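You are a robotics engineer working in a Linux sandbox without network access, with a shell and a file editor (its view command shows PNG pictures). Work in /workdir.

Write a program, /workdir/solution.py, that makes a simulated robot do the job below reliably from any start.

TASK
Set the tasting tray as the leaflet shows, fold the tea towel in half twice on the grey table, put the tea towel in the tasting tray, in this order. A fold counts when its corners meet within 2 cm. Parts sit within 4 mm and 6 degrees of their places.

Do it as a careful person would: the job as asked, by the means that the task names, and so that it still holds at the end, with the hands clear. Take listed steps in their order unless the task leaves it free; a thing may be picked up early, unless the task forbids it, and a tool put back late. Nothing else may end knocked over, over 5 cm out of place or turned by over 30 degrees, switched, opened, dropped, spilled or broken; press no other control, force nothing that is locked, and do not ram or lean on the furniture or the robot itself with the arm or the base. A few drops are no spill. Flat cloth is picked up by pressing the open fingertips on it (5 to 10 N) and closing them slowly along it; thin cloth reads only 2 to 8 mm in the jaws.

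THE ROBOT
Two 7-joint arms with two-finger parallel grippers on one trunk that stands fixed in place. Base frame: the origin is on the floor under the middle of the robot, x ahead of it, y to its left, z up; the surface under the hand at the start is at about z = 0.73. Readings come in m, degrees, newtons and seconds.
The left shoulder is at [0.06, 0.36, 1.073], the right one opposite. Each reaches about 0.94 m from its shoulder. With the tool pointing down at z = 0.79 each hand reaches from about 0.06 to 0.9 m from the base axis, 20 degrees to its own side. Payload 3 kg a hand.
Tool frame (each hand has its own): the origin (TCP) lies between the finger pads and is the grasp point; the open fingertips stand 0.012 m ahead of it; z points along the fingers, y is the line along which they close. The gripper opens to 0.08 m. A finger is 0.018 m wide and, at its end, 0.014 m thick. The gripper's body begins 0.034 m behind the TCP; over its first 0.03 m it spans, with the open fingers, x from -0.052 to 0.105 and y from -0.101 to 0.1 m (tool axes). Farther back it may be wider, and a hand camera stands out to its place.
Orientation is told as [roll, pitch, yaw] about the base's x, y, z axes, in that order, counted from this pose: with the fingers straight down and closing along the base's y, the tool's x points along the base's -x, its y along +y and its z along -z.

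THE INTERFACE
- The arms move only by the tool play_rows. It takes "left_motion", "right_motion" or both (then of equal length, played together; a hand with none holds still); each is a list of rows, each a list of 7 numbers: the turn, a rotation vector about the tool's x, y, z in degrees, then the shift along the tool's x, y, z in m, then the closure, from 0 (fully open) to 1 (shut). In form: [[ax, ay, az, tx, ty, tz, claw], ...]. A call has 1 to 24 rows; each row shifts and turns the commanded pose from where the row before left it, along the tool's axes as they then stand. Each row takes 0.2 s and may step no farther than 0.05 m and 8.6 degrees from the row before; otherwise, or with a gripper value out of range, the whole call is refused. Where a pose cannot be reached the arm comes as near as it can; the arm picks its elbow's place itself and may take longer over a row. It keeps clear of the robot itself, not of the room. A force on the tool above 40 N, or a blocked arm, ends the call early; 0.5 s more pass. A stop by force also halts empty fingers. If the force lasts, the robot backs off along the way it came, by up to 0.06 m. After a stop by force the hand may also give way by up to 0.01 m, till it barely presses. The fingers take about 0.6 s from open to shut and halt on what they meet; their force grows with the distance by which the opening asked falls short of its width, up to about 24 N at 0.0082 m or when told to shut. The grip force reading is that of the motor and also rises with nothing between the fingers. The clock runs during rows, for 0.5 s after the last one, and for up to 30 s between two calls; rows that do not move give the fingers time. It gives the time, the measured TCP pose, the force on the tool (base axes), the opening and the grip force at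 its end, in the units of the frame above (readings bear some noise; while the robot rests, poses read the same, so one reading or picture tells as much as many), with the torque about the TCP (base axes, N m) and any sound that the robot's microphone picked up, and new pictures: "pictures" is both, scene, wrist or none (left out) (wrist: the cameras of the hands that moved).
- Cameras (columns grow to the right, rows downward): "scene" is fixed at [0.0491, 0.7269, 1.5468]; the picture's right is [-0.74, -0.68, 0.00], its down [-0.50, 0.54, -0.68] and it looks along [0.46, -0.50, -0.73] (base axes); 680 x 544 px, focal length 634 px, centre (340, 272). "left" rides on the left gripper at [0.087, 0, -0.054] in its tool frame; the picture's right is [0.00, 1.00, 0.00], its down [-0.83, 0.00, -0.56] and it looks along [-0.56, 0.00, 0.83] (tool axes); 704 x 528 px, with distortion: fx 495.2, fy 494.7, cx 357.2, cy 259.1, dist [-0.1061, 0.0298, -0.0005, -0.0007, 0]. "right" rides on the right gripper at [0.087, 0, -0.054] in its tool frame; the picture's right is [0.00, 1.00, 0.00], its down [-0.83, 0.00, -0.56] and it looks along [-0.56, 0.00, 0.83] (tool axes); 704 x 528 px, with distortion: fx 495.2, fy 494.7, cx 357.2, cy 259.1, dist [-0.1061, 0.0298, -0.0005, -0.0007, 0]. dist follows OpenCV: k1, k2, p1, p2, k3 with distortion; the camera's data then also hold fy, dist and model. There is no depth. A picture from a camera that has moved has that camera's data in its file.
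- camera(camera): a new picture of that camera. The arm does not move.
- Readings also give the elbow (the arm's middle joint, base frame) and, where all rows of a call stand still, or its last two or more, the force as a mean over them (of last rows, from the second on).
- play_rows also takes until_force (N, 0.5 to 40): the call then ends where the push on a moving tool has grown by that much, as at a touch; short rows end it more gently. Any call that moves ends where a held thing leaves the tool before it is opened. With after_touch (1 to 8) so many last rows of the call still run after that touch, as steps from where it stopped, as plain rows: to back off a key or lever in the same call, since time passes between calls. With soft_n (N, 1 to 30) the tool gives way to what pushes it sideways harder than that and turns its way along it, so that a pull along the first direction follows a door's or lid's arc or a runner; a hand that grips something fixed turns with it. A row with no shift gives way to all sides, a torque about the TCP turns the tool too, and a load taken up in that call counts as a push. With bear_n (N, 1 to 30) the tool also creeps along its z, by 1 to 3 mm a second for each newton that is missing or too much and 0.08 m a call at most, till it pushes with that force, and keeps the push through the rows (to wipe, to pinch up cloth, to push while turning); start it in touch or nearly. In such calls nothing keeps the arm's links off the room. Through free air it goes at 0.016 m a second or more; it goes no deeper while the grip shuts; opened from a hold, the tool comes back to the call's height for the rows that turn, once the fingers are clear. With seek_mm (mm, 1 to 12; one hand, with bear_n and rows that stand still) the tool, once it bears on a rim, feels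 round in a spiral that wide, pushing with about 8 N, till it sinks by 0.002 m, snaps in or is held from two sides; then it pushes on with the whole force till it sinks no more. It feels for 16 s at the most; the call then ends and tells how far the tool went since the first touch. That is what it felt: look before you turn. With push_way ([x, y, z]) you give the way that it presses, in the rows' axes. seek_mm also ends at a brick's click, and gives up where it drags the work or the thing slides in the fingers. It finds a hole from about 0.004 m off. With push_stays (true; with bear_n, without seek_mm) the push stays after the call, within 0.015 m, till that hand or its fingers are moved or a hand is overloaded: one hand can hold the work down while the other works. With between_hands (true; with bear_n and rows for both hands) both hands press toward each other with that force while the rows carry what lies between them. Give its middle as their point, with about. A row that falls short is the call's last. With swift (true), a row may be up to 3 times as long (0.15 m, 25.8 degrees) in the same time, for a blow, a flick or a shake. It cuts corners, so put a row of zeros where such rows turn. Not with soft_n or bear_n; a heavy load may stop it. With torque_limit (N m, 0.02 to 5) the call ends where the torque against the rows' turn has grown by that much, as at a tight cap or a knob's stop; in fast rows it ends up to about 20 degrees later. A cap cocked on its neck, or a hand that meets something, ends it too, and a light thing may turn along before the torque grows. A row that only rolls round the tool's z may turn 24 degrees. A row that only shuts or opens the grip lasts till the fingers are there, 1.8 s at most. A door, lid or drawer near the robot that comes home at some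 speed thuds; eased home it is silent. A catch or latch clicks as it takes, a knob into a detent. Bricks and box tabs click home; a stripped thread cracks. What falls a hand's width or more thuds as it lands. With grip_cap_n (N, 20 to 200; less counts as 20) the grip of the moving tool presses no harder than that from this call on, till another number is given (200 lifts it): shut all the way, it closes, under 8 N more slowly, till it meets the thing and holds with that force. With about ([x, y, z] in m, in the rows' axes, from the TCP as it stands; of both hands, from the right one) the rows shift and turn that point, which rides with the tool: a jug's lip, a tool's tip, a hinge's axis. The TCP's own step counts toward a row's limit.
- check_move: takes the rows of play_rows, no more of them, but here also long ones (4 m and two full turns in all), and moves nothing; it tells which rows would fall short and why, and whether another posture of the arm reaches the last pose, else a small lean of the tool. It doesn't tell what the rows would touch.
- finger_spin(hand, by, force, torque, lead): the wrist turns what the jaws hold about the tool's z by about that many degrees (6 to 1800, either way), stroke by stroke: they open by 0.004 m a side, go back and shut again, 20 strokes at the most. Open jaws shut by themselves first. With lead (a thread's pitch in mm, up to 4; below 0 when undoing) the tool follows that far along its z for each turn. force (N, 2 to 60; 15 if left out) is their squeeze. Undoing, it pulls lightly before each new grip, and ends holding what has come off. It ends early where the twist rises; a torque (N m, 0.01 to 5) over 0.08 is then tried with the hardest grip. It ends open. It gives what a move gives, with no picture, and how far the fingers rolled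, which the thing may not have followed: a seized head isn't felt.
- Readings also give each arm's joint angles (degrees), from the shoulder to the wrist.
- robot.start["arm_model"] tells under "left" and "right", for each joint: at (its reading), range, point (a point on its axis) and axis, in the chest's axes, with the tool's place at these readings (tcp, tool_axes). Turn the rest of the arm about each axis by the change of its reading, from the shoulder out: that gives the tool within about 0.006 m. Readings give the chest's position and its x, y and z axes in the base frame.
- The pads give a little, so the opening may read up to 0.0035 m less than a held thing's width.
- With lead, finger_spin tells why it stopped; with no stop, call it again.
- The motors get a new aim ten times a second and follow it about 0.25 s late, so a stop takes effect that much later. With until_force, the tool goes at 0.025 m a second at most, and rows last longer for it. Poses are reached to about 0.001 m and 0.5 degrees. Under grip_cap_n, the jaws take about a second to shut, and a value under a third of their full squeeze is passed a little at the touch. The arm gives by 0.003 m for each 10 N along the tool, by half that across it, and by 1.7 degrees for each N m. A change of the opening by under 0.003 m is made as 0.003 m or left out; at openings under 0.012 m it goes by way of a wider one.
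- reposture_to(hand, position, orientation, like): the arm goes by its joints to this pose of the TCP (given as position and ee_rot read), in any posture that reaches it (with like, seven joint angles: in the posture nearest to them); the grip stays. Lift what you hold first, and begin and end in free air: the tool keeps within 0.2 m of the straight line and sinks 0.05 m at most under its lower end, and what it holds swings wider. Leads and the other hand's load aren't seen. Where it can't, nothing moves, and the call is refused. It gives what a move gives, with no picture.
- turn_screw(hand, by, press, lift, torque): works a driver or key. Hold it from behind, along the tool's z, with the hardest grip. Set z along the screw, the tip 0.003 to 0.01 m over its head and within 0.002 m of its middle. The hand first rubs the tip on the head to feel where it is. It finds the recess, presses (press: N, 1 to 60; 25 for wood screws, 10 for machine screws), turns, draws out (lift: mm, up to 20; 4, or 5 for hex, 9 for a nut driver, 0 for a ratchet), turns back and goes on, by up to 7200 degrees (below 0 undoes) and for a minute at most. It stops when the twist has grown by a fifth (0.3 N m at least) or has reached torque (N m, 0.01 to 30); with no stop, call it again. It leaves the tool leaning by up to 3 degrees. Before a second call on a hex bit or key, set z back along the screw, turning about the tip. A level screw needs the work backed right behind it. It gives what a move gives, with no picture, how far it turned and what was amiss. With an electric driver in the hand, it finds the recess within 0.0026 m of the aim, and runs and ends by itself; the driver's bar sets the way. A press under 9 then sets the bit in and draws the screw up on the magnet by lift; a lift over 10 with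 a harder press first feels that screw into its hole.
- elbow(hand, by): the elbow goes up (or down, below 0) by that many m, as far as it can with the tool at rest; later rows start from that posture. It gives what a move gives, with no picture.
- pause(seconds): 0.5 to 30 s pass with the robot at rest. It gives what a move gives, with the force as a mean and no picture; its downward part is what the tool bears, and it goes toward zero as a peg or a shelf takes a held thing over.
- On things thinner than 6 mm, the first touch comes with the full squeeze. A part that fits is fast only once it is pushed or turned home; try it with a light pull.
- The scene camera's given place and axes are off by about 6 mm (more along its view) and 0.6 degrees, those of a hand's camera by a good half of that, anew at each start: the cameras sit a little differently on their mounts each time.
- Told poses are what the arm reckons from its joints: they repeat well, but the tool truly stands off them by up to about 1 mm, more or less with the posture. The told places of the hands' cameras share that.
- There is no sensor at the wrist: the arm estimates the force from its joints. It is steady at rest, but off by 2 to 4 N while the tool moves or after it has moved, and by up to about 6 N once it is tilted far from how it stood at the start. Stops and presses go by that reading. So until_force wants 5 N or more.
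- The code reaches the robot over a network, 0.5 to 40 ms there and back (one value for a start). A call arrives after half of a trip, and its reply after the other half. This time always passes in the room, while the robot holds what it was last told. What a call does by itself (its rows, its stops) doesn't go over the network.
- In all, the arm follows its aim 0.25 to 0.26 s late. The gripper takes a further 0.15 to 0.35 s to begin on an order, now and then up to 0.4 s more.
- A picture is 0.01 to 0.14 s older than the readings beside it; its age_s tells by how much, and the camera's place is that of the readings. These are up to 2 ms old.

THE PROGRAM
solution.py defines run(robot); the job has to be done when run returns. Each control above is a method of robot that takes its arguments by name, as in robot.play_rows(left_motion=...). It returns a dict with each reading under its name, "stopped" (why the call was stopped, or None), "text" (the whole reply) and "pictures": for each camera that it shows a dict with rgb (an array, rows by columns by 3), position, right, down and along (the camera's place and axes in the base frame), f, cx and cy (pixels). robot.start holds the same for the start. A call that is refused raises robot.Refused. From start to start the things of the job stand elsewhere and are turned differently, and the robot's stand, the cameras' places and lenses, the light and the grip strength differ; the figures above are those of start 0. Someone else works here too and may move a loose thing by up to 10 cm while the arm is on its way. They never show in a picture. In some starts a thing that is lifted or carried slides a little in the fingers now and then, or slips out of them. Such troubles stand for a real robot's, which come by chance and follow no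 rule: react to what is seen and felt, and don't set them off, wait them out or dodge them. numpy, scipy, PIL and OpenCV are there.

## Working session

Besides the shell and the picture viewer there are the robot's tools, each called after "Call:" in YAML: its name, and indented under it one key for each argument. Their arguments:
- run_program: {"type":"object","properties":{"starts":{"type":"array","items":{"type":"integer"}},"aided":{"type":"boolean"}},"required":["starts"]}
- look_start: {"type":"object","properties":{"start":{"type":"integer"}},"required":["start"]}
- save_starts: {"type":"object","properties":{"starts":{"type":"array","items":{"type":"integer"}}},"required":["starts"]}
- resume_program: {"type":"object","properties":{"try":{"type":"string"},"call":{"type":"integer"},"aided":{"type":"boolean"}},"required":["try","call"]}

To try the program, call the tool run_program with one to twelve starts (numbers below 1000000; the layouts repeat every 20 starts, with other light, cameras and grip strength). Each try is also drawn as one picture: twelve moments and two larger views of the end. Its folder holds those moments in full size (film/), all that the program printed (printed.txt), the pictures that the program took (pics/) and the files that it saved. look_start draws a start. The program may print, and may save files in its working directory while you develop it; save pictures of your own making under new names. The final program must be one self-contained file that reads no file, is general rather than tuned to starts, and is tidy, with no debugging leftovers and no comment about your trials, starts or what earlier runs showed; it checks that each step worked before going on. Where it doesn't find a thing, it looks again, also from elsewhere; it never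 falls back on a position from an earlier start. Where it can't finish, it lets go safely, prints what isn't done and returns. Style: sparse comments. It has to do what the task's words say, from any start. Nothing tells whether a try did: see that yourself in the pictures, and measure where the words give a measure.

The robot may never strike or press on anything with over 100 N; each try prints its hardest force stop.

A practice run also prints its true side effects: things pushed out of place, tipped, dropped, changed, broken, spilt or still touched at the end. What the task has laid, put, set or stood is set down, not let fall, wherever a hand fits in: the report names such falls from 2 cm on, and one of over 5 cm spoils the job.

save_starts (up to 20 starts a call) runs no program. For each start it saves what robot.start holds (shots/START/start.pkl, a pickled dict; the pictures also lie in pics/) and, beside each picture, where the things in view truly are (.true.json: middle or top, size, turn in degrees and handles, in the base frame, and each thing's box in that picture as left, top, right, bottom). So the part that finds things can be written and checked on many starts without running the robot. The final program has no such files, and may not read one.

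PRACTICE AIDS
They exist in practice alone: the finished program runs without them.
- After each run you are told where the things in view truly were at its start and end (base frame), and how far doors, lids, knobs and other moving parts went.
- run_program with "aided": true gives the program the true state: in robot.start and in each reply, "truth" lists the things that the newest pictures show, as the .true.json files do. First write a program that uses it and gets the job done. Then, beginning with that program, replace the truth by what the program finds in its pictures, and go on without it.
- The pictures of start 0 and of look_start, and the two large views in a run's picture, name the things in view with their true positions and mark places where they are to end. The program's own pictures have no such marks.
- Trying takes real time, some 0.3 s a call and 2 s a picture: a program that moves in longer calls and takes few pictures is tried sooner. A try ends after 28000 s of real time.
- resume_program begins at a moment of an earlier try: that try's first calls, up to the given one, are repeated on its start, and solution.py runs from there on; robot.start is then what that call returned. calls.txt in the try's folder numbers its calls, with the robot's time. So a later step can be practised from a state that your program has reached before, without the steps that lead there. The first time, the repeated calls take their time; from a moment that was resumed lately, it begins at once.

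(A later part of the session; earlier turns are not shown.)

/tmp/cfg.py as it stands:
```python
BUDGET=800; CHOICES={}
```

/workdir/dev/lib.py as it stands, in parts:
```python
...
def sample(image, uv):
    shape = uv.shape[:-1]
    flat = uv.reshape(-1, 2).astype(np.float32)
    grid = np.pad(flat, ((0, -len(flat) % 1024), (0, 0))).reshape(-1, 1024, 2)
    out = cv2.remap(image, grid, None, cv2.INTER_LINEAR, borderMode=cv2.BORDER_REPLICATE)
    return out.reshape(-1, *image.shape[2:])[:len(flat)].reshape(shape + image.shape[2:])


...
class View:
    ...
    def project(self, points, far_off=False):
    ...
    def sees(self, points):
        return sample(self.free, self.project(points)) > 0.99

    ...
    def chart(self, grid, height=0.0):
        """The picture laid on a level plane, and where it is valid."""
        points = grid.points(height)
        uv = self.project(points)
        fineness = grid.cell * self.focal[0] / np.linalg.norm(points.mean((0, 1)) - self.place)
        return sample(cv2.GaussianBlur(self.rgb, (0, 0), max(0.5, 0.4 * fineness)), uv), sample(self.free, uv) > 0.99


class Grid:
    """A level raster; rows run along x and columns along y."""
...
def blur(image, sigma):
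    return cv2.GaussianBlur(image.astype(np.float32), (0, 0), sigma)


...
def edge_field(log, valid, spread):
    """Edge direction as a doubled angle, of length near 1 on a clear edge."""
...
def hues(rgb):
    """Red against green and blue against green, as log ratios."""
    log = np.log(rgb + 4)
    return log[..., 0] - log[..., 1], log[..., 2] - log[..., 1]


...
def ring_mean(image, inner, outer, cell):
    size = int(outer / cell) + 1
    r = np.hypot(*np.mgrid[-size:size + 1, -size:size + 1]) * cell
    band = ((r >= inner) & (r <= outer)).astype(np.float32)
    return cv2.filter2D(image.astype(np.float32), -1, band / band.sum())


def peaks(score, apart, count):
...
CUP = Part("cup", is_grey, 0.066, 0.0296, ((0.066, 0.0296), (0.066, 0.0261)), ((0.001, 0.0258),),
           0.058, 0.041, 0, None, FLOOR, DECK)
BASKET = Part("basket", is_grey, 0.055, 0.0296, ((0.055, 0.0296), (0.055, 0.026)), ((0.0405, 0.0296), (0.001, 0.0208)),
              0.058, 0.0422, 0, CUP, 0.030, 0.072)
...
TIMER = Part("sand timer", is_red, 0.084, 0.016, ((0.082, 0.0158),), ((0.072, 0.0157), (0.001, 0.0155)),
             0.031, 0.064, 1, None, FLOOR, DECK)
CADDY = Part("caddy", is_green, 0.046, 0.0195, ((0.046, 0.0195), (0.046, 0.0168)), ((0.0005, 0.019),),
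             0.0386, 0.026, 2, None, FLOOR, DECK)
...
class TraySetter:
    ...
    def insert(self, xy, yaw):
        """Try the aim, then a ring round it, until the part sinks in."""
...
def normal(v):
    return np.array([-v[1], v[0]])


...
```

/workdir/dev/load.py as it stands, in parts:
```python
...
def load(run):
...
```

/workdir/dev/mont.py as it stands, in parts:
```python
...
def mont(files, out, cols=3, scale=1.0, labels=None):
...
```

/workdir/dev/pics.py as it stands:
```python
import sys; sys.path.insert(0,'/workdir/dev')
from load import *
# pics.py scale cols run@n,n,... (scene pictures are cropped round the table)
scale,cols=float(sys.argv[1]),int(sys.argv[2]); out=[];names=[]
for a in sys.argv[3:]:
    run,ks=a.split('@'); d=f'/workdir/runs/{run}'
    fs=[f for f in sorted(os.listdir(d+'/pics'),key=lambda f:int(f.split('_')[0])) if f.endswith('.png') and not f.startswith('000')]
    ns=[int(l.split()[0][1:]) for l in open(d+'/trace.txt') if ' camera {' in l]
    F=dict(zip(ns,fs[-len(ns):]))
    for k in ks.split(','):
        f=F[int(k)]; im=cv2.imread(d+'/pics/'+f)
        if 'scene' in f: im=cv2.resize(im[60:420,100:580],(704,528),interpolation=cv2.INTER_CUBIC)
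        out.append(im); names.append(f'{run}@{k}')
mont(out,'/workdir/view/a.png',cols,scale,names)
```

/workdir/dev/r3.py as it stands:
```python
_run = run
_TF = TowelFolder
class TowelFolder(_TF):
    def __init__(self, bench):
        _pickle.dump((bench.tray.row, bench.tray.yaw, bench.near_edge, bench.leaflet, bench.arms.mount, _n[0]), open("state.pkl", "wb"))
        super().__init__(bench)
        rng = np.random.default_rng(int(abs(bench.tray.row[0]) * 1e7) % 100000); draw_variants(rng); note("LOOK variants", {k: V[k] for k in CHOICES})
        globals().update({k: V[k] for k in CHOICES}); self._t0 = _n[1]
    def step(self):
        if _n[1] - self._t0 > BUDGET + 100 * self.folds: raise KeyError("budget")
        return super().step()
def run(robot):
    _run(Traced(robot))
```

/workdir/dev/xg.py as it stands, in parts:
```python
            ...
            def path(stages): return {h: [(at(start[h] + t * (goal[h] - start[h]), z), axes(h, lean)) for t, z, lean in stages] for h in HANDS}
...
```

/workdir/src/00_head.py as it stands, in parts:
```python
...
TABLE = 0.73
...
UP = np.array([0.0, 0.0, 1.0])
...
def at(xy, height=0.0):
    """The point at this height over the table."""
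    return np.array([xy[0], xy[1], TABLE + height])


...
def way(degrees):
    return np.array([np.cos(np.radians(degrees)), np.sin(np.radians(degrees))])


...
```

```bash
cd /workdir; for r in 147_start38 147_start41 144_start28 125_start11 064_start17; do echo == $r; grep -m1 -B9 -A2 "'tilt': [1-9][0-9]" runs/$r/log.txt | cut -c1-330; done
```

```text
== 147_start38
 111  117 #89   sight [0.8 0.8]
 112  118 #91    hold 0.89 0.89 2.9
 115  121 #95   probe [0. 0.] 4.1 [0.1 0.1 2. ]
 116  122 #96   home -0.1 [-1.3  0.5  4.1]
 116  122 #97    hold 0.86 0.86 2.9
 120  128 #103   inspect cup lid (array([-1.1, -1. ,  0.2]), [0.98, 0.99]) 0
 123  130 #105   parts {'sand timer': (0.92, [0.625, -0.158]), 'caddy': (0.93, [0.465, -0.162]), 'caddy lid': (0.96, [0.486, -0.063])}
 123  130 #105  plan sand timer 0.4 0 0 -80
 130  139 #114   grip 0.031 [ 0.   1.8 76.4]
 131  142 #116 TROUBLE the right hand did not arrive (stopped in row 4 (right hand): the held thing left the tool; the commanded pose is now the measured one) {'name': 'sand timer', 'centre': [0.633, -0.181, 0.762], 'size': [0.032, 0.032, 0.084], 'yaw': 34.0, 'tilt': 65, 'foot_top_z': [0.724, 0.8]}
 134  147 #121 tray 0.89 Tray(row=array([ 0.40570159, -0.31541459]), yaw=0.0)
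 137  149 #123   parts {'caddy': (0.92, [0.465, -0.162]), 'caddy lid': (0.96, [0.486, -0.062])}
== 147_start41
  67   65 #36   sight [-0.   0.1]
  69   66 #38    hold 0.99 0.93 -0.1
  71   69 #41   probe [0. 0.] 3.2 [ 0.5 -1.8 -3.5]
  72   71 #42   home 0.1 [-0.5 -2.  -2.5]
  72   71 #43    hold 0.99 0.93 -0.1
  76   76 #49   inspect cup (array([-0.5,  0.1,  0.1]), [1.0, 1.0]) 0
  80   78 #51   parts {'basket': (0.91, [0.525, -0.197]), 'cup lid': (0.88, [0.63, -0.24]), 'sand timer': (0.93, [0.669, -0.133]), 'caddy': (0.92, [0.41, -0.023]), 'caddy lid': (0.95, [0.506, -0.108])}
  80   78 #51  plan basket 0.15 0 0 0
  86   87 #59   grip 0.058 [ 0.3  0.6 54.8]
  87   90 #61 TROUBLE the right hand did not arrive (stopped in row 5 (right hand): the held thing left the tool; the commanded pose is now the measured one) {'name': 'infuser basket', 'centre': [0.538, -0.274, 0.763], 'size': [0.059, 0.058, 0.055], 'yaw': 40.0, 'tilt': 46, 'foot_top_z': [0.716, 0.81]}
  91   95 #66 tray 0.87 Tray(row=array([ 0.40752777, -0.41511206]), yaw=0.0)
  94   98 #68   parts {'cup lid': (0.89, [0.63, -0.239]), 'sand timer': (0.92, [0.669, -0.133]), 'caddy': (0.91, [0.41, -0.023]), 'caddy lid': (0.95, [0.506, -0.107])}
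== 144_start28
  75   76 #45   sight [-0.2  0.2]
  76   77 #47    hold 0.99 0.94 -0.1
  78   79 #49   probe [0. 0.] 4.4 [-0.7  1.   0.1]
  80   80 #50   home 0.5 [ 0.4  1.2 -0.9]
  80   80 #51    hold 1.0 0.96 -0.1
  85   86 #57   inspect cup (array([-0.1,  0.7,  1.2]), [0.99, 1.0]) 0
  89   88 #59   parts {'basket': (0.86, [0.381, -0.097]), 'cup lid': (0.88, [0.64, -0.125]), 'sand timer': (0.92, [0.583, 0.016]), 'caddy': (0.94, [0.576, -0.041]), 'caddy lid': (0.95, [0.666, 0.023])}
  89   88 #59  plan basket 0.0 0 0 0
  95   96 #67   grip 0.0583 [ 0.4  1.8 54.5]
  98  100 #69 TROUBLE the right hand did not arrive (stopped in row 7 (right hand): the held thing left the tool; the commanded pose is now the measured one) {'name': 'infuser basket', 'centre': [0.485, -0.013, 0.756], 'size': [0.059, 0.058, 0.055], 'yaw': -163.0, 'tilt': 78, 'foot_top_z': [0.71, 0.802]}
 102  104 #74 tray 0.89 Tray(row=array([ 0.45757391, -0.31374308]), yaw=-0.5)
 105  107 #76   parts {'cup lid': (0.88, [0.645, -0.126]), 'sand timer': (0.92, [0.585, 0.016]), 'caddy': (0.93, [0.578, -0.041]), 'caddy lid': (0.94, [0.669, 0.022])}
== 125_start11
 269  242 #234    hold 0.39 0.67 1.1
 273  248 #240   inspect caddy None 59
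 276  250 #242   parts {'caddy lid': (0.9, [0.449, -0.014])}
 279  253 #244   parts {'caddy lid': (0.92, [0.451, -0.014])}
 281  256 #246   parts {'caddy lid': (0.89, [0.45, -0.014])}
 285  260 #248   parts {'caddy lid': (0.9, [0.451, -0.015])}
 287  263 #250   parts {'caddy lid': (0.92, [0.451, -0.014])}
 290  265 #252   parts {'caddy lid': (0.91, [0.45, -0.015])}
 292  268 #254   parts {}
 292  268 #254 TROUBLE the caddy was not found {'name': 'leaf caddy', 'centre': [0.313, -0.398, 0.764], 'size': [0.039, 0.039, 0.046], 'yaw': -149.0, 'tilt': 59, 'foot_top_z': [0.733, 0.794]}
 295  271 #257 tray 0.61 Tray(row=array([ 0.30557765, -0.31398601]), yaw=0.0)
 298  275 #259   parts {'caddy lid': (0.91, [0.451, -0.015])}
== 064_start17
 188  165 #138   probe [-1.6  0. ] 2.0 [-1.  -1.6  1. ]
 189  166 #140    hold 0.97 0.94 -0.1
 191  168 #142   probe [-0.8 -1.4] 3.6 [-0.3  1.   0.6]
 193  169 #143   home 0.1 [0.6 1.1 2.2]
 194  169 #144    hold 0.97 0.93 -0.1
 201  177 #150   inspect sand timer (array([0.4, 0.4, 0.5]), [1.0, 0.96]) 0
 204  179 #152   parts {'caddy': (0.87, [0.749, -0.177]), 'caddy lid': (0.94, [0.642, -0.157])}
 204  179 #152  plan caddy 0.85 -18 0 50
 212  188 #161   grip 0.0385 [11.6 -0.2 38. ]
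 216  192 #163 TROUBLE the right hand did not arrive (stopped in row 8 (right hand): the held thing left the tool; the commanded pose is now the measured one) {'name': 'leaf caddy', 'centre': [0.749, -0.216, 0.75], 'size': [0.039, 0.039, 0.046], 'yaw': 10.0, 'tilt': 90, 'foot_top_z': [0.725, 0.774]}
 221  197 #168 tray 0.93 Tray(row=array([ 0.50897964, -0.46624547]), yaw=0.5)
 224  200 #170   parts {'caddy lid': (0.95, [0.642, -0.157])}
```

```bash
cd /workdir; sed -n 112,117p runs/147_start38/trace.txt | cut -c1-260; sed -n 57,62p runs/147_start41/trace.txt | cut -c1-260; sed -n 66,70p runs/144_start28/trace.txt | cut -c1-260; grep -c "left the tool" runs/*/trace.txt | grep -v ":0" | tr '\n' ' '; python3 dev/pics.py 0.6 3 147_start38@121,123 147_start41@66,68 144_start28@74,76
```

```text
#112 137.6 play_rows R[1 [-0.7 -0.1 -0.5] c0.34] p[ 0.6256 -0.1594  0.8065] r[-0.1  0.   0.2] f[0.4 1.  0.6] w0.0526 g0 {} 
#113 139.2 play_rows R[1 [0. 0. 0.] c1.00] p[ 0.6253 -0.1595  0.8063] r[ 0.1 -0.3 -0.3] f[0.  0.5 0.2] w0.0310 g29 {} 
#114 139.2 camera {'camera': 'right'} 
#115 140.4 play_rows R[3 [ -0.1   0.  -16. ] c1.00] p[ 0.6253 -0.1598  0.8223] r[ 0.  -0.3 -0.3] f[ 0.3  0.5 -0.2] w0.0310 g29 {} 
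#116 141.8 play_rows R[13 [  57.4 -256.9  -30.4] c1.00] p[ 0.6072 -0.1751  0.8517] r[ 0.1 -0.4 -6.9] f[0.7 1.9 2.6] w0.0000 g22 {} stopped in row 4 (right hand): the held thing left the tool; the commanded pose is now the measured one
#117 142.8 play_rows R[1 [0. 0. 0.] c0.85] p[ 0.6073 -0.175   0.8519] r[ 0.1 -0.4 -6.9] f[0.2 2.2 1.9] w0.0120 g0 {} 
#57 85.4 play_rows R[1 [ 0.1  0.  -0.6] c0.00] p[ 0.5234 -0.1978  0.7847] r[-0.5 -0.1  0. ] f[-1.  -0.4 -2.8] w0.0798 g0 {} 
#58 87.2 play_rows R[1 [0. 0. 0.] c1.00] p[ 0.5233 -0.1979  0.7846] r[-0.5 -0.1  0. ] f[-1.  -0.3 -2.8] w0.0580 g23 {} 
#59 87.2 camera {'camera': 'right'} 
#60 88.5 play_rows R[3 [ -0.   -0.1 -16. ] c1.00] p[ 0.5227 -0.1977  0.8006] r[-0.5 -0.1  0. ] f[ 0.1 -0.7 -4. ] w0.0580 g23 {} 
#61 90.2 play_rows R[9 [  60.5 -151.2  -73.1] c1.00] p[ 0.5345 -0.3015  0.8417] r[-0.6 -0.2  0.2] f[ 0.2 -1.5 -2.2] w0.0000 g18 {} stopped in row 5 (right hand): the held thing left the tool; the commanded pose is now the measured one
#62 91.2 play_rows R[1 [0. 0. 0.] c0.85] p[ 0.5345 -0.3016  0.8417] r[-0.6 -0.2  0.2] f[-0.1 -1.5 -2.3] w0.0120 g0 {} 
#66 96.5 play_rows R[1 [0. 0. 0.] c1.00] p[ 0.3766 -0.098   0.7843] r[-0.2 -0.3 -0.2] f[-0.9  1.9 -0.3] w0.0583 g20 {} 
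#67 96.5 camera {'camera': 'right'} 
#68 97.6 play_rows R[3 [ -0.1  -0.1 -16. ] c1.00] p[ 0.3768 -0.0982  0.8001] r[-0.2 -0.3 -0.3] f[0.2 0.9 0.2] w0.0583 g20 {} 
#69 99.5 play_rows R[12 [-135.6 -150.7  -73.2] c1.00] p[ 0.5356 -0.1249  0.8463] r[ 0.3 -0.3  0.2] f[-0.5  1.   0.9] w0.0260 g0 {} stopped in row 7 (right hand): the held thing left the tool; the commanded pose is now the measured one
#70 100.6 play_rows R[1 [0. 0. 0.] c0.53] p[ 0.5358 -0.1251  0.8465] r[ 0.2 -0.3  0.1] f[0. 1. 0.] w0.0382 g0 {} 
runs/009_start1/trace.txt:1 runs/010_start15/trace.txt:2 runs/010_start17/trace.txt:1 runs/010_start8/trace.txt:1 runs/012_start8/trace.txt:1 runs/037_start10/trace.txt:1 runs/038_start10/trace.txt:1 runs/042_start3/trace.txt:1 runs/043_start17/trace.txt:1 runs/055_start3/trace.txt:1 runs/064_start13/trace.txt:1 runs/064_start16/trace.txt:2 runs/064_start17/trace.txt:1 runs/064_start9/trace.txt:1 runs/075_start13/trace.txt:1 runs/076_start13/trace.txt:1 runs/077_start13/trace.txt:3 runs/079_start13/trace.txt:1 runs/101_start10/trace.txt:1 runs/115_start9/trace.txt:1 runs/123_start9/trace.txt:1 runs/125_start3/trace.txt:2 runs/125_start5/trace.txt:2 runs/138_start21/trace.txt:1 runs/138_start22/trace.txt:2 runs/138_start26/trace.txt:5 runs/138_start31/trace.txt:1 runs/141_start23/trace.txt:1 runs/141_start24/trace.txt:1 runs/141_start27/trace.txt:2 runs/141_start49/trace.txt:3 runs/144_start28/trace.txt:1 runs/144_start32/trace.txt:1 runs/144_start34/trace.txt:2 runs/144_start51/trace.txt:1 runs/147_start38/trace.txt:1 runs/147_start40/trace.txt:1 runs/147_start41/trace.txt:1 
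```

View /workdir/view/a.png

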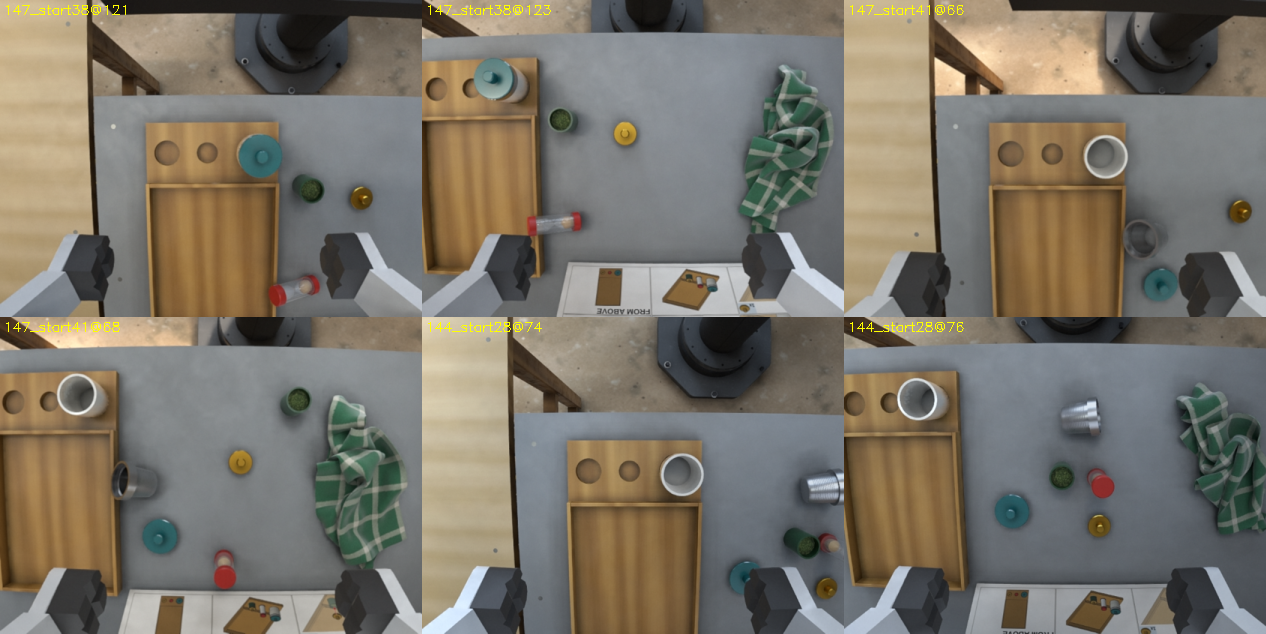

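```bash
cd /workdir; for d in runs/0[01]*_start* runs/04[3]*_start* runs/064* runs/101* runs/125* runs/138* runs/14[147]*; do [ -f $d/log.txt ] && sed '/TRAYDONE/,$d' $d/log.txt | grep -E "TROUBLE.*(left the tool|slipped|turned in)" | sed "s/^/${d#runs/} /" | sed -E "s/the right hand did not arrive \(stopped in (row [0-9]+).*one\)/\1/; s/'size'.*'tilt'/tilt/; s/'foot.*//" | cut -c1-190; done; ls -d runs/{010,012,043,064,101,125,138,141,144,147}_* | wc -l
```

```text
007_start1  175  187 TROUBLE row 9
009_start1  105   85 #60 TROUBLE row 5 {'name': 'infuser basket', 'centre': [0.455, -0.261, 0.756], tilt: 78, 
010_start0  192  158 #124 TROUBLE the sand timer has turned in the fingers {'name': 'sand timer', 'centre': [0.508, -0.274, 0.779], tilt: 0, 
010_start0  241  200 #157 TROUBLE the sand timer has turned in the fingers {'name': 'sand timer', 'centre': [0.507, -0.274, 0.779], tilt: 0, 
010_start0  288  243 #194 TROUBLE the sand timer has turned in the fingers {'name': 'sand timer', 'centre': [0.508, -0.275, 0.779], tilt: 1, 
010_start0  327  284 #227 TROUBLE the sand timer has turned in the fingers {'name': 'sand timer', 'centre': [0.507, -0.275, 0.778], tilt: 1, 
010_start0  364  325 #260 TROUBLE the sand timer has turned in the fingers {'name': 'sand timer', 'centre': [0.506, -0.275, 0.779], tilt: 1, 
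010_start0  439  398 #324 TROUBLE the caddy has turned in the fingers {'name': 'leaf caddy', 'centre': [0.508, -0.338, 0.76], tilt: 1, 
010_start0  479  436 #355 TROUBLE the caddy has turned in the fingers {'name': 'leaf caddy', 'centre': [0.507, -0.337, 0.759], tilt: 0, 
010_start0  522  476 #388 TROUBLE the caddy has turned in the fingers {'name': 'leaf caddy', 'centre': [0.508, -0.338, 0.76], tilt: 0, 
010_start0  565  515 #419 TROUBLE the caddy has turned in the fingers {'name': 'leaf caddy', 'centre': [0.508, -0.337, 0.759], tilt: 0, 
010_start0  605  556 #451 TROUBLE the caddy has turned in the fingers {'name': 'leaf caddy', 'centre': [0.508, -0.338, 0.759], tilt: 0, 
010_start0  654  609 #501 TROUBLE the caddy has turned in the fingers {'name': 'leaf caddy', 'centre': [0.507, -0.337, 0.76], tilt: 0, 
010_start0  707  663 #555 TROUBLE the caddy has turned in the fingers {'name': 'leaf caddy', 'centre': [0.507, -0.337, 0.76], tilt: 0, 
010_start0  747  705 #590 TROUBLE the caddy has turned in the fingers {'name': 'leaf caddy', 'centre': [0.508, -0.337, 0.76], tilt: 0, 
010_start10  240  190 #149 TROUBLE the caddy has turned in the fingers {'name': 'leaf caddy', 'centre': [0.458, -0.438, 0.759], tilt: 0, 
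010_start10  287  232 #181 TROUBLE the caddy has turned in the fingers {'name': 'leaf caddy', 'centre': [0.458, -0.438, 0.759], tilt: 1, 
010_start10  332  272 #214 TROUBLE the caddy has turned in the fingers {'name': 'leaf caddy', 'centre': [0.459, -0.438, 0.759], tilt: 0, 
010_start10  375  312 #245 TROUBLE the caddy has turned in the fingers {'name': 'leaf caddy', 'centre': [0.459, -0.438, 0.759], tilt: 0, 
010_start10  418  351 #276 TROUBLE the caddy has turned in the fingers {'name': 'leaf caddy', 'centre': [0.459, -0.438, 0.759], tilt: 0, 
010_start10  463  390 #307 TROUBLE the caddy has turned in the fingers {'name': 'leaf caddy', 'centre': [0.459, -0.438, 0.759], tilt: 0, 
010_start10  504  429 #338 TROUBLE the caddy has turned in the fingers {'name': 'leaf caddy', 'centre': [0.459, -0.439, 0.759], tilt: 0, 
010_start10  546  470 #369 TROUBLE the caddy has turned in the fingers {'name': 'leaf caddy', 'centre': [0.459, -0.438, 0.759], tilt: 0, 
010_start15  239  199 #163 TROUBLE the caddy has turned in the fingers {'name': 'leaf caddy', 'centre': [0.507, -0.487, 0.759], tilt: 0, 
010_start15  287  236 #195 TROUBLE the caddy has turned in the fingers {'name': 'leaf caddy', 'centre': [0.507, -0.487, 0.759], tilt: 0, 
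010_start15  318  268 #219 TROUBLE row 19 {'name': 'leaf caddy', 'centre': [0.524, -0.505, 0.769], tilt: 0, 
010_start15  346  296 #246 TROUBLE the caddy has turned in the fingers {'name': 'leaf caddy', 'centre': [0.507, -0.487, 0.759], tilt: 0, 
010_start17  256  194 #132 TROUBLE the sand timer has turned in the fingers {'name': 'sand timer', 'centre': [0.508, -0.471, 0.802], tilt: 0, 
010_start17  296  229 #159 TROUBLE the sand timer has turned in the fingers {'name': 'sand timer', 'centre': [0.509, -0.47, 0.802], tilt: 0, 
010_start17  379  312 #233 TROUBLE the caddy has turned in the fingers {'name': 'leaf caddy', 'centre': [0.509, -0.536, 0.759], tilt: 0, 
010_start19  239  183 #146 TROUBLE the caddy has turned in the fingers {'name': 'leaf caddy', 'centre': [0.509, -0.487, 0.76], tilt: 0, 
010_start19  303  234 #194 TROUBLE the caddy has turned in the fingers {'name': 'leaf caddy', 'centre': [0.509, -0.486, 0.76], tilt: 0, 
010_start19  346  272 #225 TROUBLE the caddy has turned in the fingers {'name': 'leaf caddy', 'centre': [0.509, -0.487, 0.76], tilt: 0, 
010_start19  403  324 #274 TROUBLE the caddy has turned in the fingers {'name': 'leaf caddy', 'centre': [0.508, -0.486, 0.76], tilt: 1, 
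010_start19  448  362 #305 TROUBLE the caddy has turned in the fingers {'name': 'leaf caddy', 'centre': [0.509, -0.486, 0.759], tilt: 0, 
010_start19  498  410 #349 TROUBLE the caddy has turned in the fingers {'name': 'leaf caddy', 'centre': [0.508, -0.486, 0.76], tilt: 0, 
010_start2  225  189 #153 TROUBLE the caddy has turned in the fingers {'name': 'leaf caddy', 'centre': [0.458, -0.486, 0.759], tilt: 0, 
010_start2  273  227 #184 TROUBLE the caddy has turned in the fingers {'name': 'leaf caddy', 'centre': [0.458, -0.486, 0.76], tilt: 0, 
010_start2  327  272 #223 TROUBLE the caddy has turned in the fingers {'name': 'leaf caddy', 'centre': [0.458, -0.486, 0.759], tilt: 1, 
010_start2  372  310 #254 TROUBLE the caddy has turned in the fingers {'name': 'leaf caddy', 'centre': [0.458, -0.486, 0.76], tilt: 0, 
010_start2  418  349 #286 TROUBLE the caddy has turned in the fingers {'name': 'leaf caddy', 'centre': [0.457, -0.486, 0.759], tilt: 0, 
010_start2  467  391 #320 TROUBLE the caddy has turned in the fingers {'name': 'leaf caddy', 'centre': [0.458, -0.485, 0.76], tilt: 0, 
010_start2  510  429 #351 TROUBLE the caddy has turned in the fingers {'name': 'leaf caddy', 'centre': [0.457, -0.485, 0.76], tilt: 0, 
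010_start2  548  469 #382 TROUBLE the caddy has turned in the fingers {'name': 'leaf caddy', 'centre': [0.457, -0.484, 0.759], tilt: 1, 
010_start5  197  157 #125 TROUBLE the sand timer has turned in the fingers {'name': 'sand timer', 'centre': [0.509, -0.323, 0.778], tilt: 0, 
010_start5  250  212 #175 TROUBLE the sand timer has turned in the fingers {'name': 'sand timer', 'centre': [0.508, -0.322, 0.779], tilt: 1, 
010_start5  302  262 #222 TROUBLE the sand timer has turned in the fingers {'name': 'sand timer', 'centre': [0.508, -0.322, 0.778], tilt: 0, 
010_start6  239  189 #152 TROUBLE the caddy has turned in the fingers {'name': 'leaf caddy', 'centre': [0.508, -0.487, 0.759], tilt: 0, 
010_start6  282  230 #183 TROUBLE the caddy has turned in the fingers {'name': 'leaf caddy', 'centre': [0.508, -0.488, 0.759], tilt: 0, 
010_start6  320  270 #216 TROUBLE the caddy has turned in the fingers {'name': 'leaf caddy', 'centre': [0.507, -0.487, 0.759], tilt: 0, 
010_start8  221  171 #136 TROUBLE the sand timer has turned in the fingers {'name': 'sand timer', 'centre': [0.459, -0.323, 0.778], tilt: 0, 
010_start8  312  250 #207 TROUBLE the caddy has turned in the fingers {'name': 'leaf caddy', 'centre': [0.458, -0.386, 0.759], tilt: 0, 
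010_start8  351  290 #238 TROUBLE the caddy has turned in the fingers {'name': 'leaf caddy', 'centre': [0.459, -0.386, 0.76], tilt: 0, 
010_start8  392  327 #269 TROUBLE the caddy has turned in the fingers {'name': 'leaf caddy', 'centre': [0.459, -0.386, 0.759], tilt: 0, 
010_start8  438  366 #301 TROUBLE the caddy has turned in the fingers {'name': 'leaf caddy', 'centre': [0.459, -0.386, 0.76], tilt: 0, 
010_start8  483  404 #333 TROUBLE the caddy has turned in the fingers {'name': 'leaf caddy', 'centre': [0.459, -0.386, 0.76], tilt: 0, 
010_start8  523  443 #366 TROUBLE the caddy has turned in the fingers {'name': 'leaf caddy', 'centre': [0.459, -0.386, 0.761], tilt: 1, 
010_start8  553  474 #392 TROUBLE row 4 {'name': 'leaf caddy', 'centre': [0.468, -0.107, 0.753], tilt: 0, 
010_start8  583  502 #418 TROUBLE the caddy has turned in the fingers {'name': 'leaf caddy', 'centre': [0.458, -0.386, 0.759], tilt: 0, 
012_start8   99   88 #60 TROUBLE row 7 {'name': 'infuser basket', 'centre': [0.479, -0.076, 0.757], tilt: 0, 
043_start17   67   69 #39 TROUBLE row 4 {'name': 'tasting cup', 'centre': [0.727, -0.273, 0.763], tilt: 0, 
043_start17  131  136 #109 TROUBLE the cup has turned in the fingers {'name': 'tasting cup', 'centre': [0.501, -0.396, 0.78], tilt: 10, 
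064_start13  229  198 #164 TROUBLE row 4 {'name': 'caddy lid', 'centre': [0.697, -0.124, 0.742], tilt: 0, 
064_start17  216  192 #163 TROUBLE row 8 {'name': 'leaf caddy', 'centre': [0.749, -0.216, 0.75], tilt: 90, 
125_start11  350  331 #303 TROUBLE the caddy has turned in the fingers {'name': 'leaf caddy', 'centre': [0.344, -0.421, 0.809], tilt: 61, 
138_start31  225  217 #198 TROUBLE the caddy lid has turned in the fingers {'name': 'caddy lid', 'centre': [0.301, -0.383, 0.793], tilt: 40, 
144_start28   98  100 #69 TROUBLE row 7 {'name': 'infuser basket', 'centre': [0.485, -0.013, 0.756], tilt: 78, 
144_start34   88   99 #69 TROUBLE the basket slipped out {'name': 'infuser basket', 'centre': [0.586, -0.268, 0.757], tilt: 0, 
144_start34  216  237 #199 TROUBLE row 7 {'name': 'caddy lid', 'centre': [0.617, -0.294, 0.742], tilt: 0, 
147_start38  131  142 #116 TROUBLE row 4 {'name': 'sand timer', 'centre': [0.633, -0.181, 0.762], tilt: 65, 
147_start40  166  175 #145 TROUBLE the caddy has turned in the fingers {'name': 'leaf caddy', 'centre': [0.508, -0.338, 0.759], tilt: 0, 
147_start41   87   90 #61 TROUBLE row 5 {'name': 'infuser basket', 'centre': [0.538, -0.274, 0.763], tilt: 46, 
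66
```

```bash
cd /workdir; for r in 147_start38:117 147_start41:62 144_start28:70 064_start17:164 125_start11:240 009_start1:60; do run=${r%:*}; n=${r#*:}; echo == $run; awk -v n=$n '{k=substr($1,2)+0} k>n && /camera/ {printf "%d ", k; c++} c>11 {exit}' runs/$run/trace.txt; echo; ls runs/$run | tr '\n' ' '; ls runs/$run/pics | tail -3| tr '\n' ' '; done; python3 dev/pics.py 0.6 3 064_start17@168,170,172 125_start11@238,240,246
```

```text
== 147_start38
121 123 125 127 129 131 133 138 140 142 144 146 
calls.txt data.txt film film.png lens.pkl log.txt pics printed.txt solution.py trace.txt 659_right.png 662_right.json 662_right.png == 147_start41
66 68 70 72 74 79 81 83 85 87 92 94 
calls.txt data.txt film film.png lens.pkl log.txt pics printed.txt solution.py trace.txt 416_right.png 420_right.json 420_right.png == 144_start28
74 76 78 80 82 84 86 88 91 93 95 97 
calls.txt data.txt film film.png lens.pkl log.txt pics printed.txt solution.py trace.txt 222_right.png 225_right.json 225_right.png == 064_start17
168 170 172 174 176 178 180 182 185 187 189 191 
calls.txt data.txt film film.png lens.pkl log.txt pics printed.txt solution.py trace.txt 322_right.png 325_right.json 325_right.png == 125_start11
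242 244 246 248 250 252 254 257 259 261 263 265 
calls.txt data.txt film film.png lens.pkl log.txt pics printed.txt solution.py trace.txt 403_right.png 406_right.json 406_right.png == 009_start1
65 67 69 71 73 75 77 79 82 84 86 88 
calls.txt film film.png log.txt pics printed.txt solution.py trace.txt 215_right.png 218_right.json 218_right.png 
```

View /workdir/view/a.png

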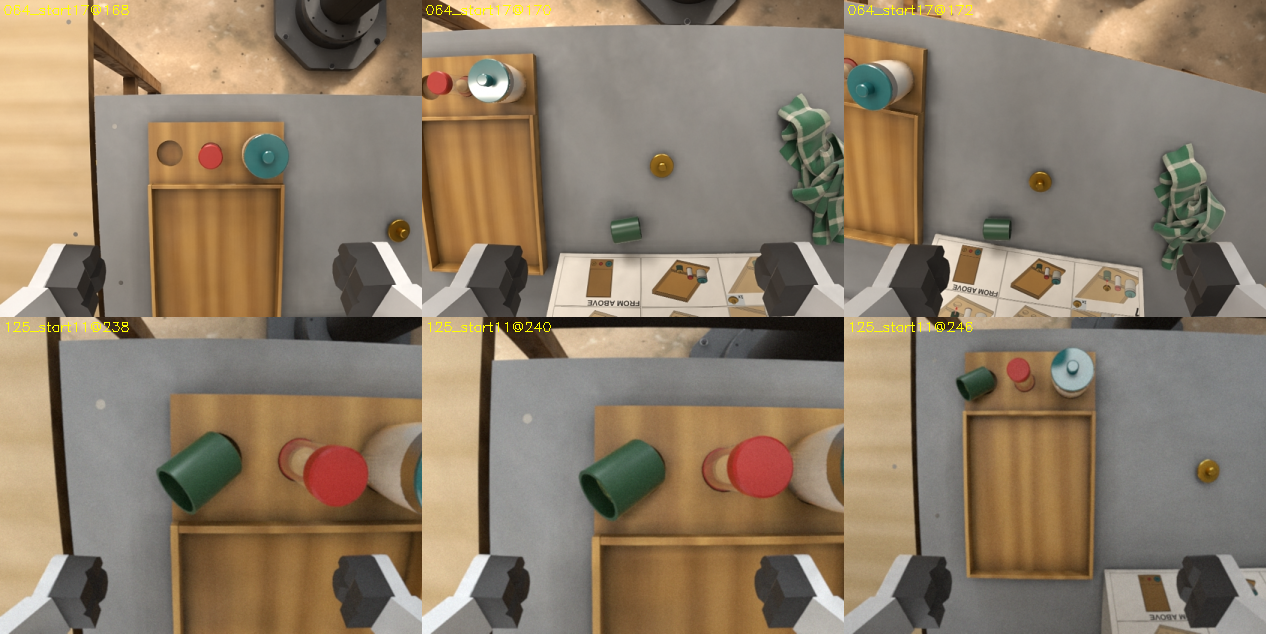

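```bash
cd /workdir; cat > src/25_fallen.py <<'P'
# ---------------------------------------------------------------- parts that have tipped over

# (height, radius) from the foot up.
PROFILES = {CUP: ((0, 0.0258), (0.066, 0.0296)),
            BASKET: ((0, 0.0208), (0.0405, 0.0235), (0.0405, 0.0296), (0.055, 0.0296)),
            TIMER: ((0, 0.0157), (0.012, 0.0157), (0.072, 0.0157), (0.084, 0.0157)),
            CADDY: ((0, 0.0193), (0.046, 0.0195))}


def units(vectors):
    return vectors / (np.linalg.norm(vectors, axis=-1, keepdims=True) + 1e-9)


def contour(part, middles, axes, eye):
    """For each pose, the points and steps of the part's outline; a step is nil where the eye cannot see it."""
    profile = np.array(PROFILES[part]) - [part.height / 2, 0]
    sight = units(eye - middles)
    side = units(np.cross(axes, sight))
    basis = np.stack([np.cross(side, axes), side, axes], 1)
    facing = (axes * sight).sum(1)[:, None]
    angle = np.radians(np.arange(15, 360, 30))
    radial, around = (np.c_[np.cos(angle + turn), np.sin(angle + turn), 0 * angle] for turn in (0, np.pi / 2))
    near = radial[:, 0] > 0
    circles = [(*circle, near | (end * facing > 0.1)) for circle, end in zip(profile, [-1, *[0] * (len(profile) - 2), 1])]
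    circles += [(profile[-1, 0], radius, (facing > 0.2) | (near < 0)) for _, radius in part.face[1:]]
    pieces = [(radial * radius + UP * height, around * radius * np.pi / 6, shown) for height, radius, shown in circles]
    for low, high in zip(profile, profile[1:]):
        count = int(np.ceil((high[0] - low[0]) / 0.012))
        for k, sign in np.ndindex(count, 2):
            point, step = (np.array([[0, (-1) ** sign * r, h]]) for h, r in (low + (high - low) * (k + 0.5) / count, (high - low) / count))
            pieces.append((point, step, np.abs(facing) < 0.95))
    points, steps, shown = (np.concatenate(some, axis) for some, axis in zip(zip(*pieces), (0, 0, 1)))
    return middles[:, None] + points @ basis, steps @ basis * shown[..., None]


def pose_scores(part, fields, middles, axes):
    """How well each pose's outline runs along edges, over the views that show it."""
    total, length = 0.0, 0.0
    for view, field in fields:
        points, steps = contour(part, middles, axes, view.place)
        uv = view.project(points)
        u, v = np.moveaxis(view.project(points + 0.1 * steps) - uv, -1, 0)
        size = np.hypot(u, v) + 1e-9
        a, b, free = np.moveaxis(sample(field, uv), -1, 0)
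        scale = 10 * np.linalg.norm(view.place - middles, axis=1) / view.focal[0]
        total = total + scale * ((a * (u * u - v * v) - b * 2 * u * v) / size).sum(1)
        length = length + scale * (size * free).sum(1)
    return total / (length + 0.15)


def lowest(part, axes):
    """How far the part reaches below its middle."""
    rise = axes[..., 2]
    return np.max([r * np.sqrt(np.maximum(1 - rise ** 2, 0)) - (h - part.height / 2) * rise for h, r in PROFILES[part]], axis=0)


def search_pose(views, part, xy, reach):
    """(score, middle, axis) of the part near this place, lying or leaning in any way."""
    random = np.random.default_rng(0)
    axes = units(random.normal(size=(12000, 3)))
    middles = np.c_[xy[:2] + random.uniform(-reach, reach, (len(axes), 2)), TABLE + lowest(part, axes) + random.exponential(0.004, len(axes))]
    edges = [(view, np.dstack(edge_field(view.log, view.free > 0, 0.8))) for view in views if view.sees(at(xy, 0.025))]
    if len(edges) < 2:
        return 0.0, at(xy), UP
    for spread, keep in ((0.003, 300), (0.002, 100), (0.0012, 40), (0.0007, 20), (0.0004, 10), (0.0003, 10)):
        fields = [(view, np.dstack([blur(field, spread * view.focal[0] / np.linalg.norm(view.place - at(xy))), view.free]))
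                  for view, field in edges]
        scores = pose_scores(part, fields, middles, axes)
        best = np.argsort(-scores)[:keep]
        found = float(scores[best[0]]), middles[best[0]], axes[best[0]]
        picks = np.resize(best, 12 * keep + 1000)
        noise = random.normal(size=(2, len(picks), 3)) * spread * (np.arange(len(picks)) >= keep)[:, None]
        axes = units(axes[picks] + 2 * noise[0] / part.height) * random.choice([1, -1], (len(picks), 1), p=[0.85, 0.15]) ** (np.arange(len(picks)) >= keep)[:, None]
        middles = middles[picks] + noise[1]
        middles[:, 2] = np.maximum(middles[:, 2], TABLE + lowest(part, axes) - 0.002)
    return found


def stray_spots(views, part, grid, count):
    """Small patches in the part's colour that are rich in edges in all views, best first."""
    marks = []
    for view in views:
        rgb, valid = view.chart(grid, 0.025)
        busy = np.hypot(*edge_field(np.log(blur(rgb, 0.8) + 8), valid, 0.8)) ** 2 * part.colour(*hues(blur(rgb, 1)))
        mark = ring_mean(busy, 0, 0.035, grid.cell) - ring_mean(busy, 0.05, 0.07, grid.cell)
        marks.append(np.ma.array(mark, mask=ring_mean(valid, 0, 0.03, grid.cell) < 0.9))
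    marks = np.ma.array(marks)
    score = np.ma.median(marks, 0).filled(0) * (marks.count(0) > 1)
    return [grid.xy(index) for value, index in peaks(score, 0.03 / grid.cell, count) if value > 0]


P
cat > dev/fall.py <<'P'
import sys,time; sys.path.insert(0,'/workdir/dev')
from load import *
CASES=[('147_start38',TIMER,range(121,134),(0.633,-0.181,0.762),65,(.406,-.315)),('147_start41',BASKET,range(66,75),(0.538,-0.274,0.763),46,(.408,-.415)),('144_start28',BASKET,range(74,89),(.485,-.013,.756),78,(.458,-.314)),('064_start17',CADDY,range(168,183),(.749,-.216,.75),90,(.509,-.466)),('125_start11',CADDY,range(242,255),(.313,-.398,.764),59,(.306,-.314))]
def draw(view,part,m,a,size=160):
    im=view.rgb[...,::-1].astype(np.uint8).copy(); c=view.project(m); k=3
    im=cv2.warpAffine(im,np.array([[k,0,size-k*c[0]],[0,k,size-k*c[1]]]),(2*size,2*size),flags=cv2.INTER_CUBIC)
    p,s=contour(part,m[None],a[None],view.place)
    for q,t in zip(p[0],s[0]):
        if np.abs(t).sum():
            u,v=[(view.project(q+j*t)-c)*k+size for j in (-.25,.25)]
            cv2.line(im,tuple(u.round().astype(int).tolist()),tuple(v.round().astype(int).tolist()),(0,255,255),1)
    cv2.circle(im,tuple(((view.project(m+a*part.height/2)-c)*k+size).round().astype(int).tolist()),4,(255,0,255),-1)
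    return im
if __name__=='__main__':
  ims=[]
  for run,part,ns,true,tilt,row in CASES:
    S,_=load(run); views=[S[n].view() for n in ns if n in S]; row=np.array(row)
    t=time.time()
    spots=stray_spots(views,part,Grid(row-[.12,.25],row+[.36,.6],.002),8)
    res=[search_pose(views,part,xy,.018) for xy in spots]
    print(run,len(views),round(time.time()-t,1))
    for xy,(s,m,a) in zip(spots,res): print('   ',(xy*1e3).round(),round(s,2),((m-true)*1e3).round(),round(np.degrees(np.arccos(a[2]))),tilt)
    s,m,a=max(res,key=lambda r:r[0])
    row_=[draw(v,part,m,a) for v in views if v.sees(m)][:4]
    ims+=row_+[row_[0]*0]*(4-len(row_))
  mont(ims,'/workdir/view/a.png',4,.85,None)
P
./mk dev/dbg.py dev/r3.py /tmp/cfg.py; cat dev/mont.py; python3 dev/fall.py
```

```text
import sys, cv2, numpy as np
def mont(files, out, cols=3, scale=1.0, labels=None):
    ims=[cv2.imread(f) if isinstance(f,str) else f for f in files]
    ims=[cv2.resize(i,None,fx=scale,fy=scale,interpolation=cv2.INTER_AREA if scale<1 else cv2.INTER_CUBIC) for i in ims]
    h=max(i.shape[0] for i in ims); w=max(i.shape[1] for i in ims)
    rows=(len(ims)+cols-1)//cols
    M=np.zeros((rows*h,cols*w,3),np.uint8)
    for k,i in enumerate(ims):
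        r,c=divmod(k,cols); M[r*h:r*h+i.shape[0],c*w:c*w+i.shape[1]]=i
        lab=labels[k] if labels else (files[k][-32:] if isinstance(files[k],str) else str(k))
        cv2.putText(M,str(lab),(c*w+3,r*h+14),0,0.45,(0,255,255),1)
    cv2.imwrite(out,M)
if __name__=='__main__':
    mont(sys.argv[4:],sys.argv[1],int(sys.argv[2]),float(sys.argv[3]))
147_start38 7 17.8
    [ 632. -221.] 0.24 [-13. -21.   3.] 123 65
    [ 660. -209.] 0.29 [ 35. -41.  -4.] 111 65
    [ 636. -189.] 0.67 [ 1.  1. -2.] 65 65
    [ 658. -239.] 0.31 [ 35. -41.  -5.] 111 65
    [ 614. -129.] 0.34 [-8. 21. 13.] 151 65
    [ 644. -127.] 0.22 [30. 28.  0.] 110 65
    [ 598. -155.] 0.36 [-9. 18. 12.] 33 65
    [ 648. -161.] 0.67 [ 1.  2. -2.] 65 65
147_start41 5 11.4
    [ 402. -353.] 0.84 [-131.  -75.   12.] 2 46
    [ 544. -281.] 0.63 [ 0.  0. -1.] 46 46
    [ 406. -323.] 0.83 [-133.  -72.   12.] 7 46
    [ 732. -221.] 0.44 [203.  54.  16.] 106 46
    [ 514. -277.] 0.62 [-0.  0. -1.] 45 46
    [ 500. -115.] 0.37 [-31. 170.  -4.] 175 46
    [414. -25.] 0.48 [-123.  250.   -2.] 169 46
    [ 722. -189.] 0.39 [200. 104.   7.] 97 46
144_start28 8 13.6
    [486. -14.] 0.39 [ 3. -2.  8.] 165 78
    [ 460. -236.] 0.85 [ -26. -235.   17.] 1 78
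    [490.  16.] 0.37 [16.  5. 10.] 79 78
    [ 468. -266.] 0.85 [ -26. -235.   17.] 1 78
    [780. 188.] 0.54 [302. 201.  13.] 130 78
    [522. 286.] 0.31 [ 41. 307.  17.] 114 78
    [772. 158.] 0.5 [302. 201.  13.] 130 78
    [784.  54.] 0.4 [299.  70.  17.] 124 78
064_start17 8 9.9
    [ 743. -218.] 0.74 [ 1. -0.  1.] 89 90
    [593.  70.] 0.51 [-179.  291.    8.] 60 90
    [747. 132.] 0.44 [-17. 337.   5.] 65 90
    [563.  66.] 0.52 [-180.  290.   10.] 60 90
    [ 773. -216.] 0.73 [1. 0. 1.] 88 90
    [ 755. -190.] 0.74 [1. 0. 0.] 88 90
    [709. 126.] 0.41 [-33. 355.  21.] 110 90
    [609.  96.] 0.47 [-130.  307.   11.] 114 90
125_start11 7 8.5
    [ 304. -402.] 0.68 [1. 1. 1.] 59 59
    [376. 162.] 0.51 [ 42. 549.  -1.] 70 59
    [512. 232.] 0.38 [186. 631.  -6.] 139 59
    [ 332. -390.] 0.65 [0. 1. 1.] 59 59
    [422. 174.] 0.43 [ 87. 563.  -4.] 146 59
    [540. 220.] 0.34 [217. 608. -12.] 102 59
    [ 330. -420.] 0.67 [1. 1. 1.] 59 59
    [398. 140.] 0.42 [ 88. 561.  -7.] 24 59
```

```bash
cd /workdir; cat > /tmp/p.py <<'P'
import sys; sys.path.insert(0,'/workdir/dev')
from fall import *
ims=[]
for run,part,ns,true,tilt,row in CASES[:3]:
    S,_=load(run); views=[S[n].view() for n in ns if n in S]
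    s,m,a=search_pose(views,part,np.array(true),.003)
    print(run,round(s,2),((m-true)*1e3).round(),round(np.degrees(np.arccos(a[2]))),tilt)
    row_=[draw(v,part,m,a) for v in views if v.sees(m)][:4]
    ims+=row_+[row_[0]*0]*(4-len(row_))
mont(ims,'/workdir/view/a.png',4,.9,None)
P
python3 /tmp/p.py
```

```text
147_start38 0.67 [ 1.  1. -2.] 65 65
147_start41 0.63 [-0.  0. -1.] 46 46
144_start28 0.39 [ 3. -2.  7.] 166 78
```

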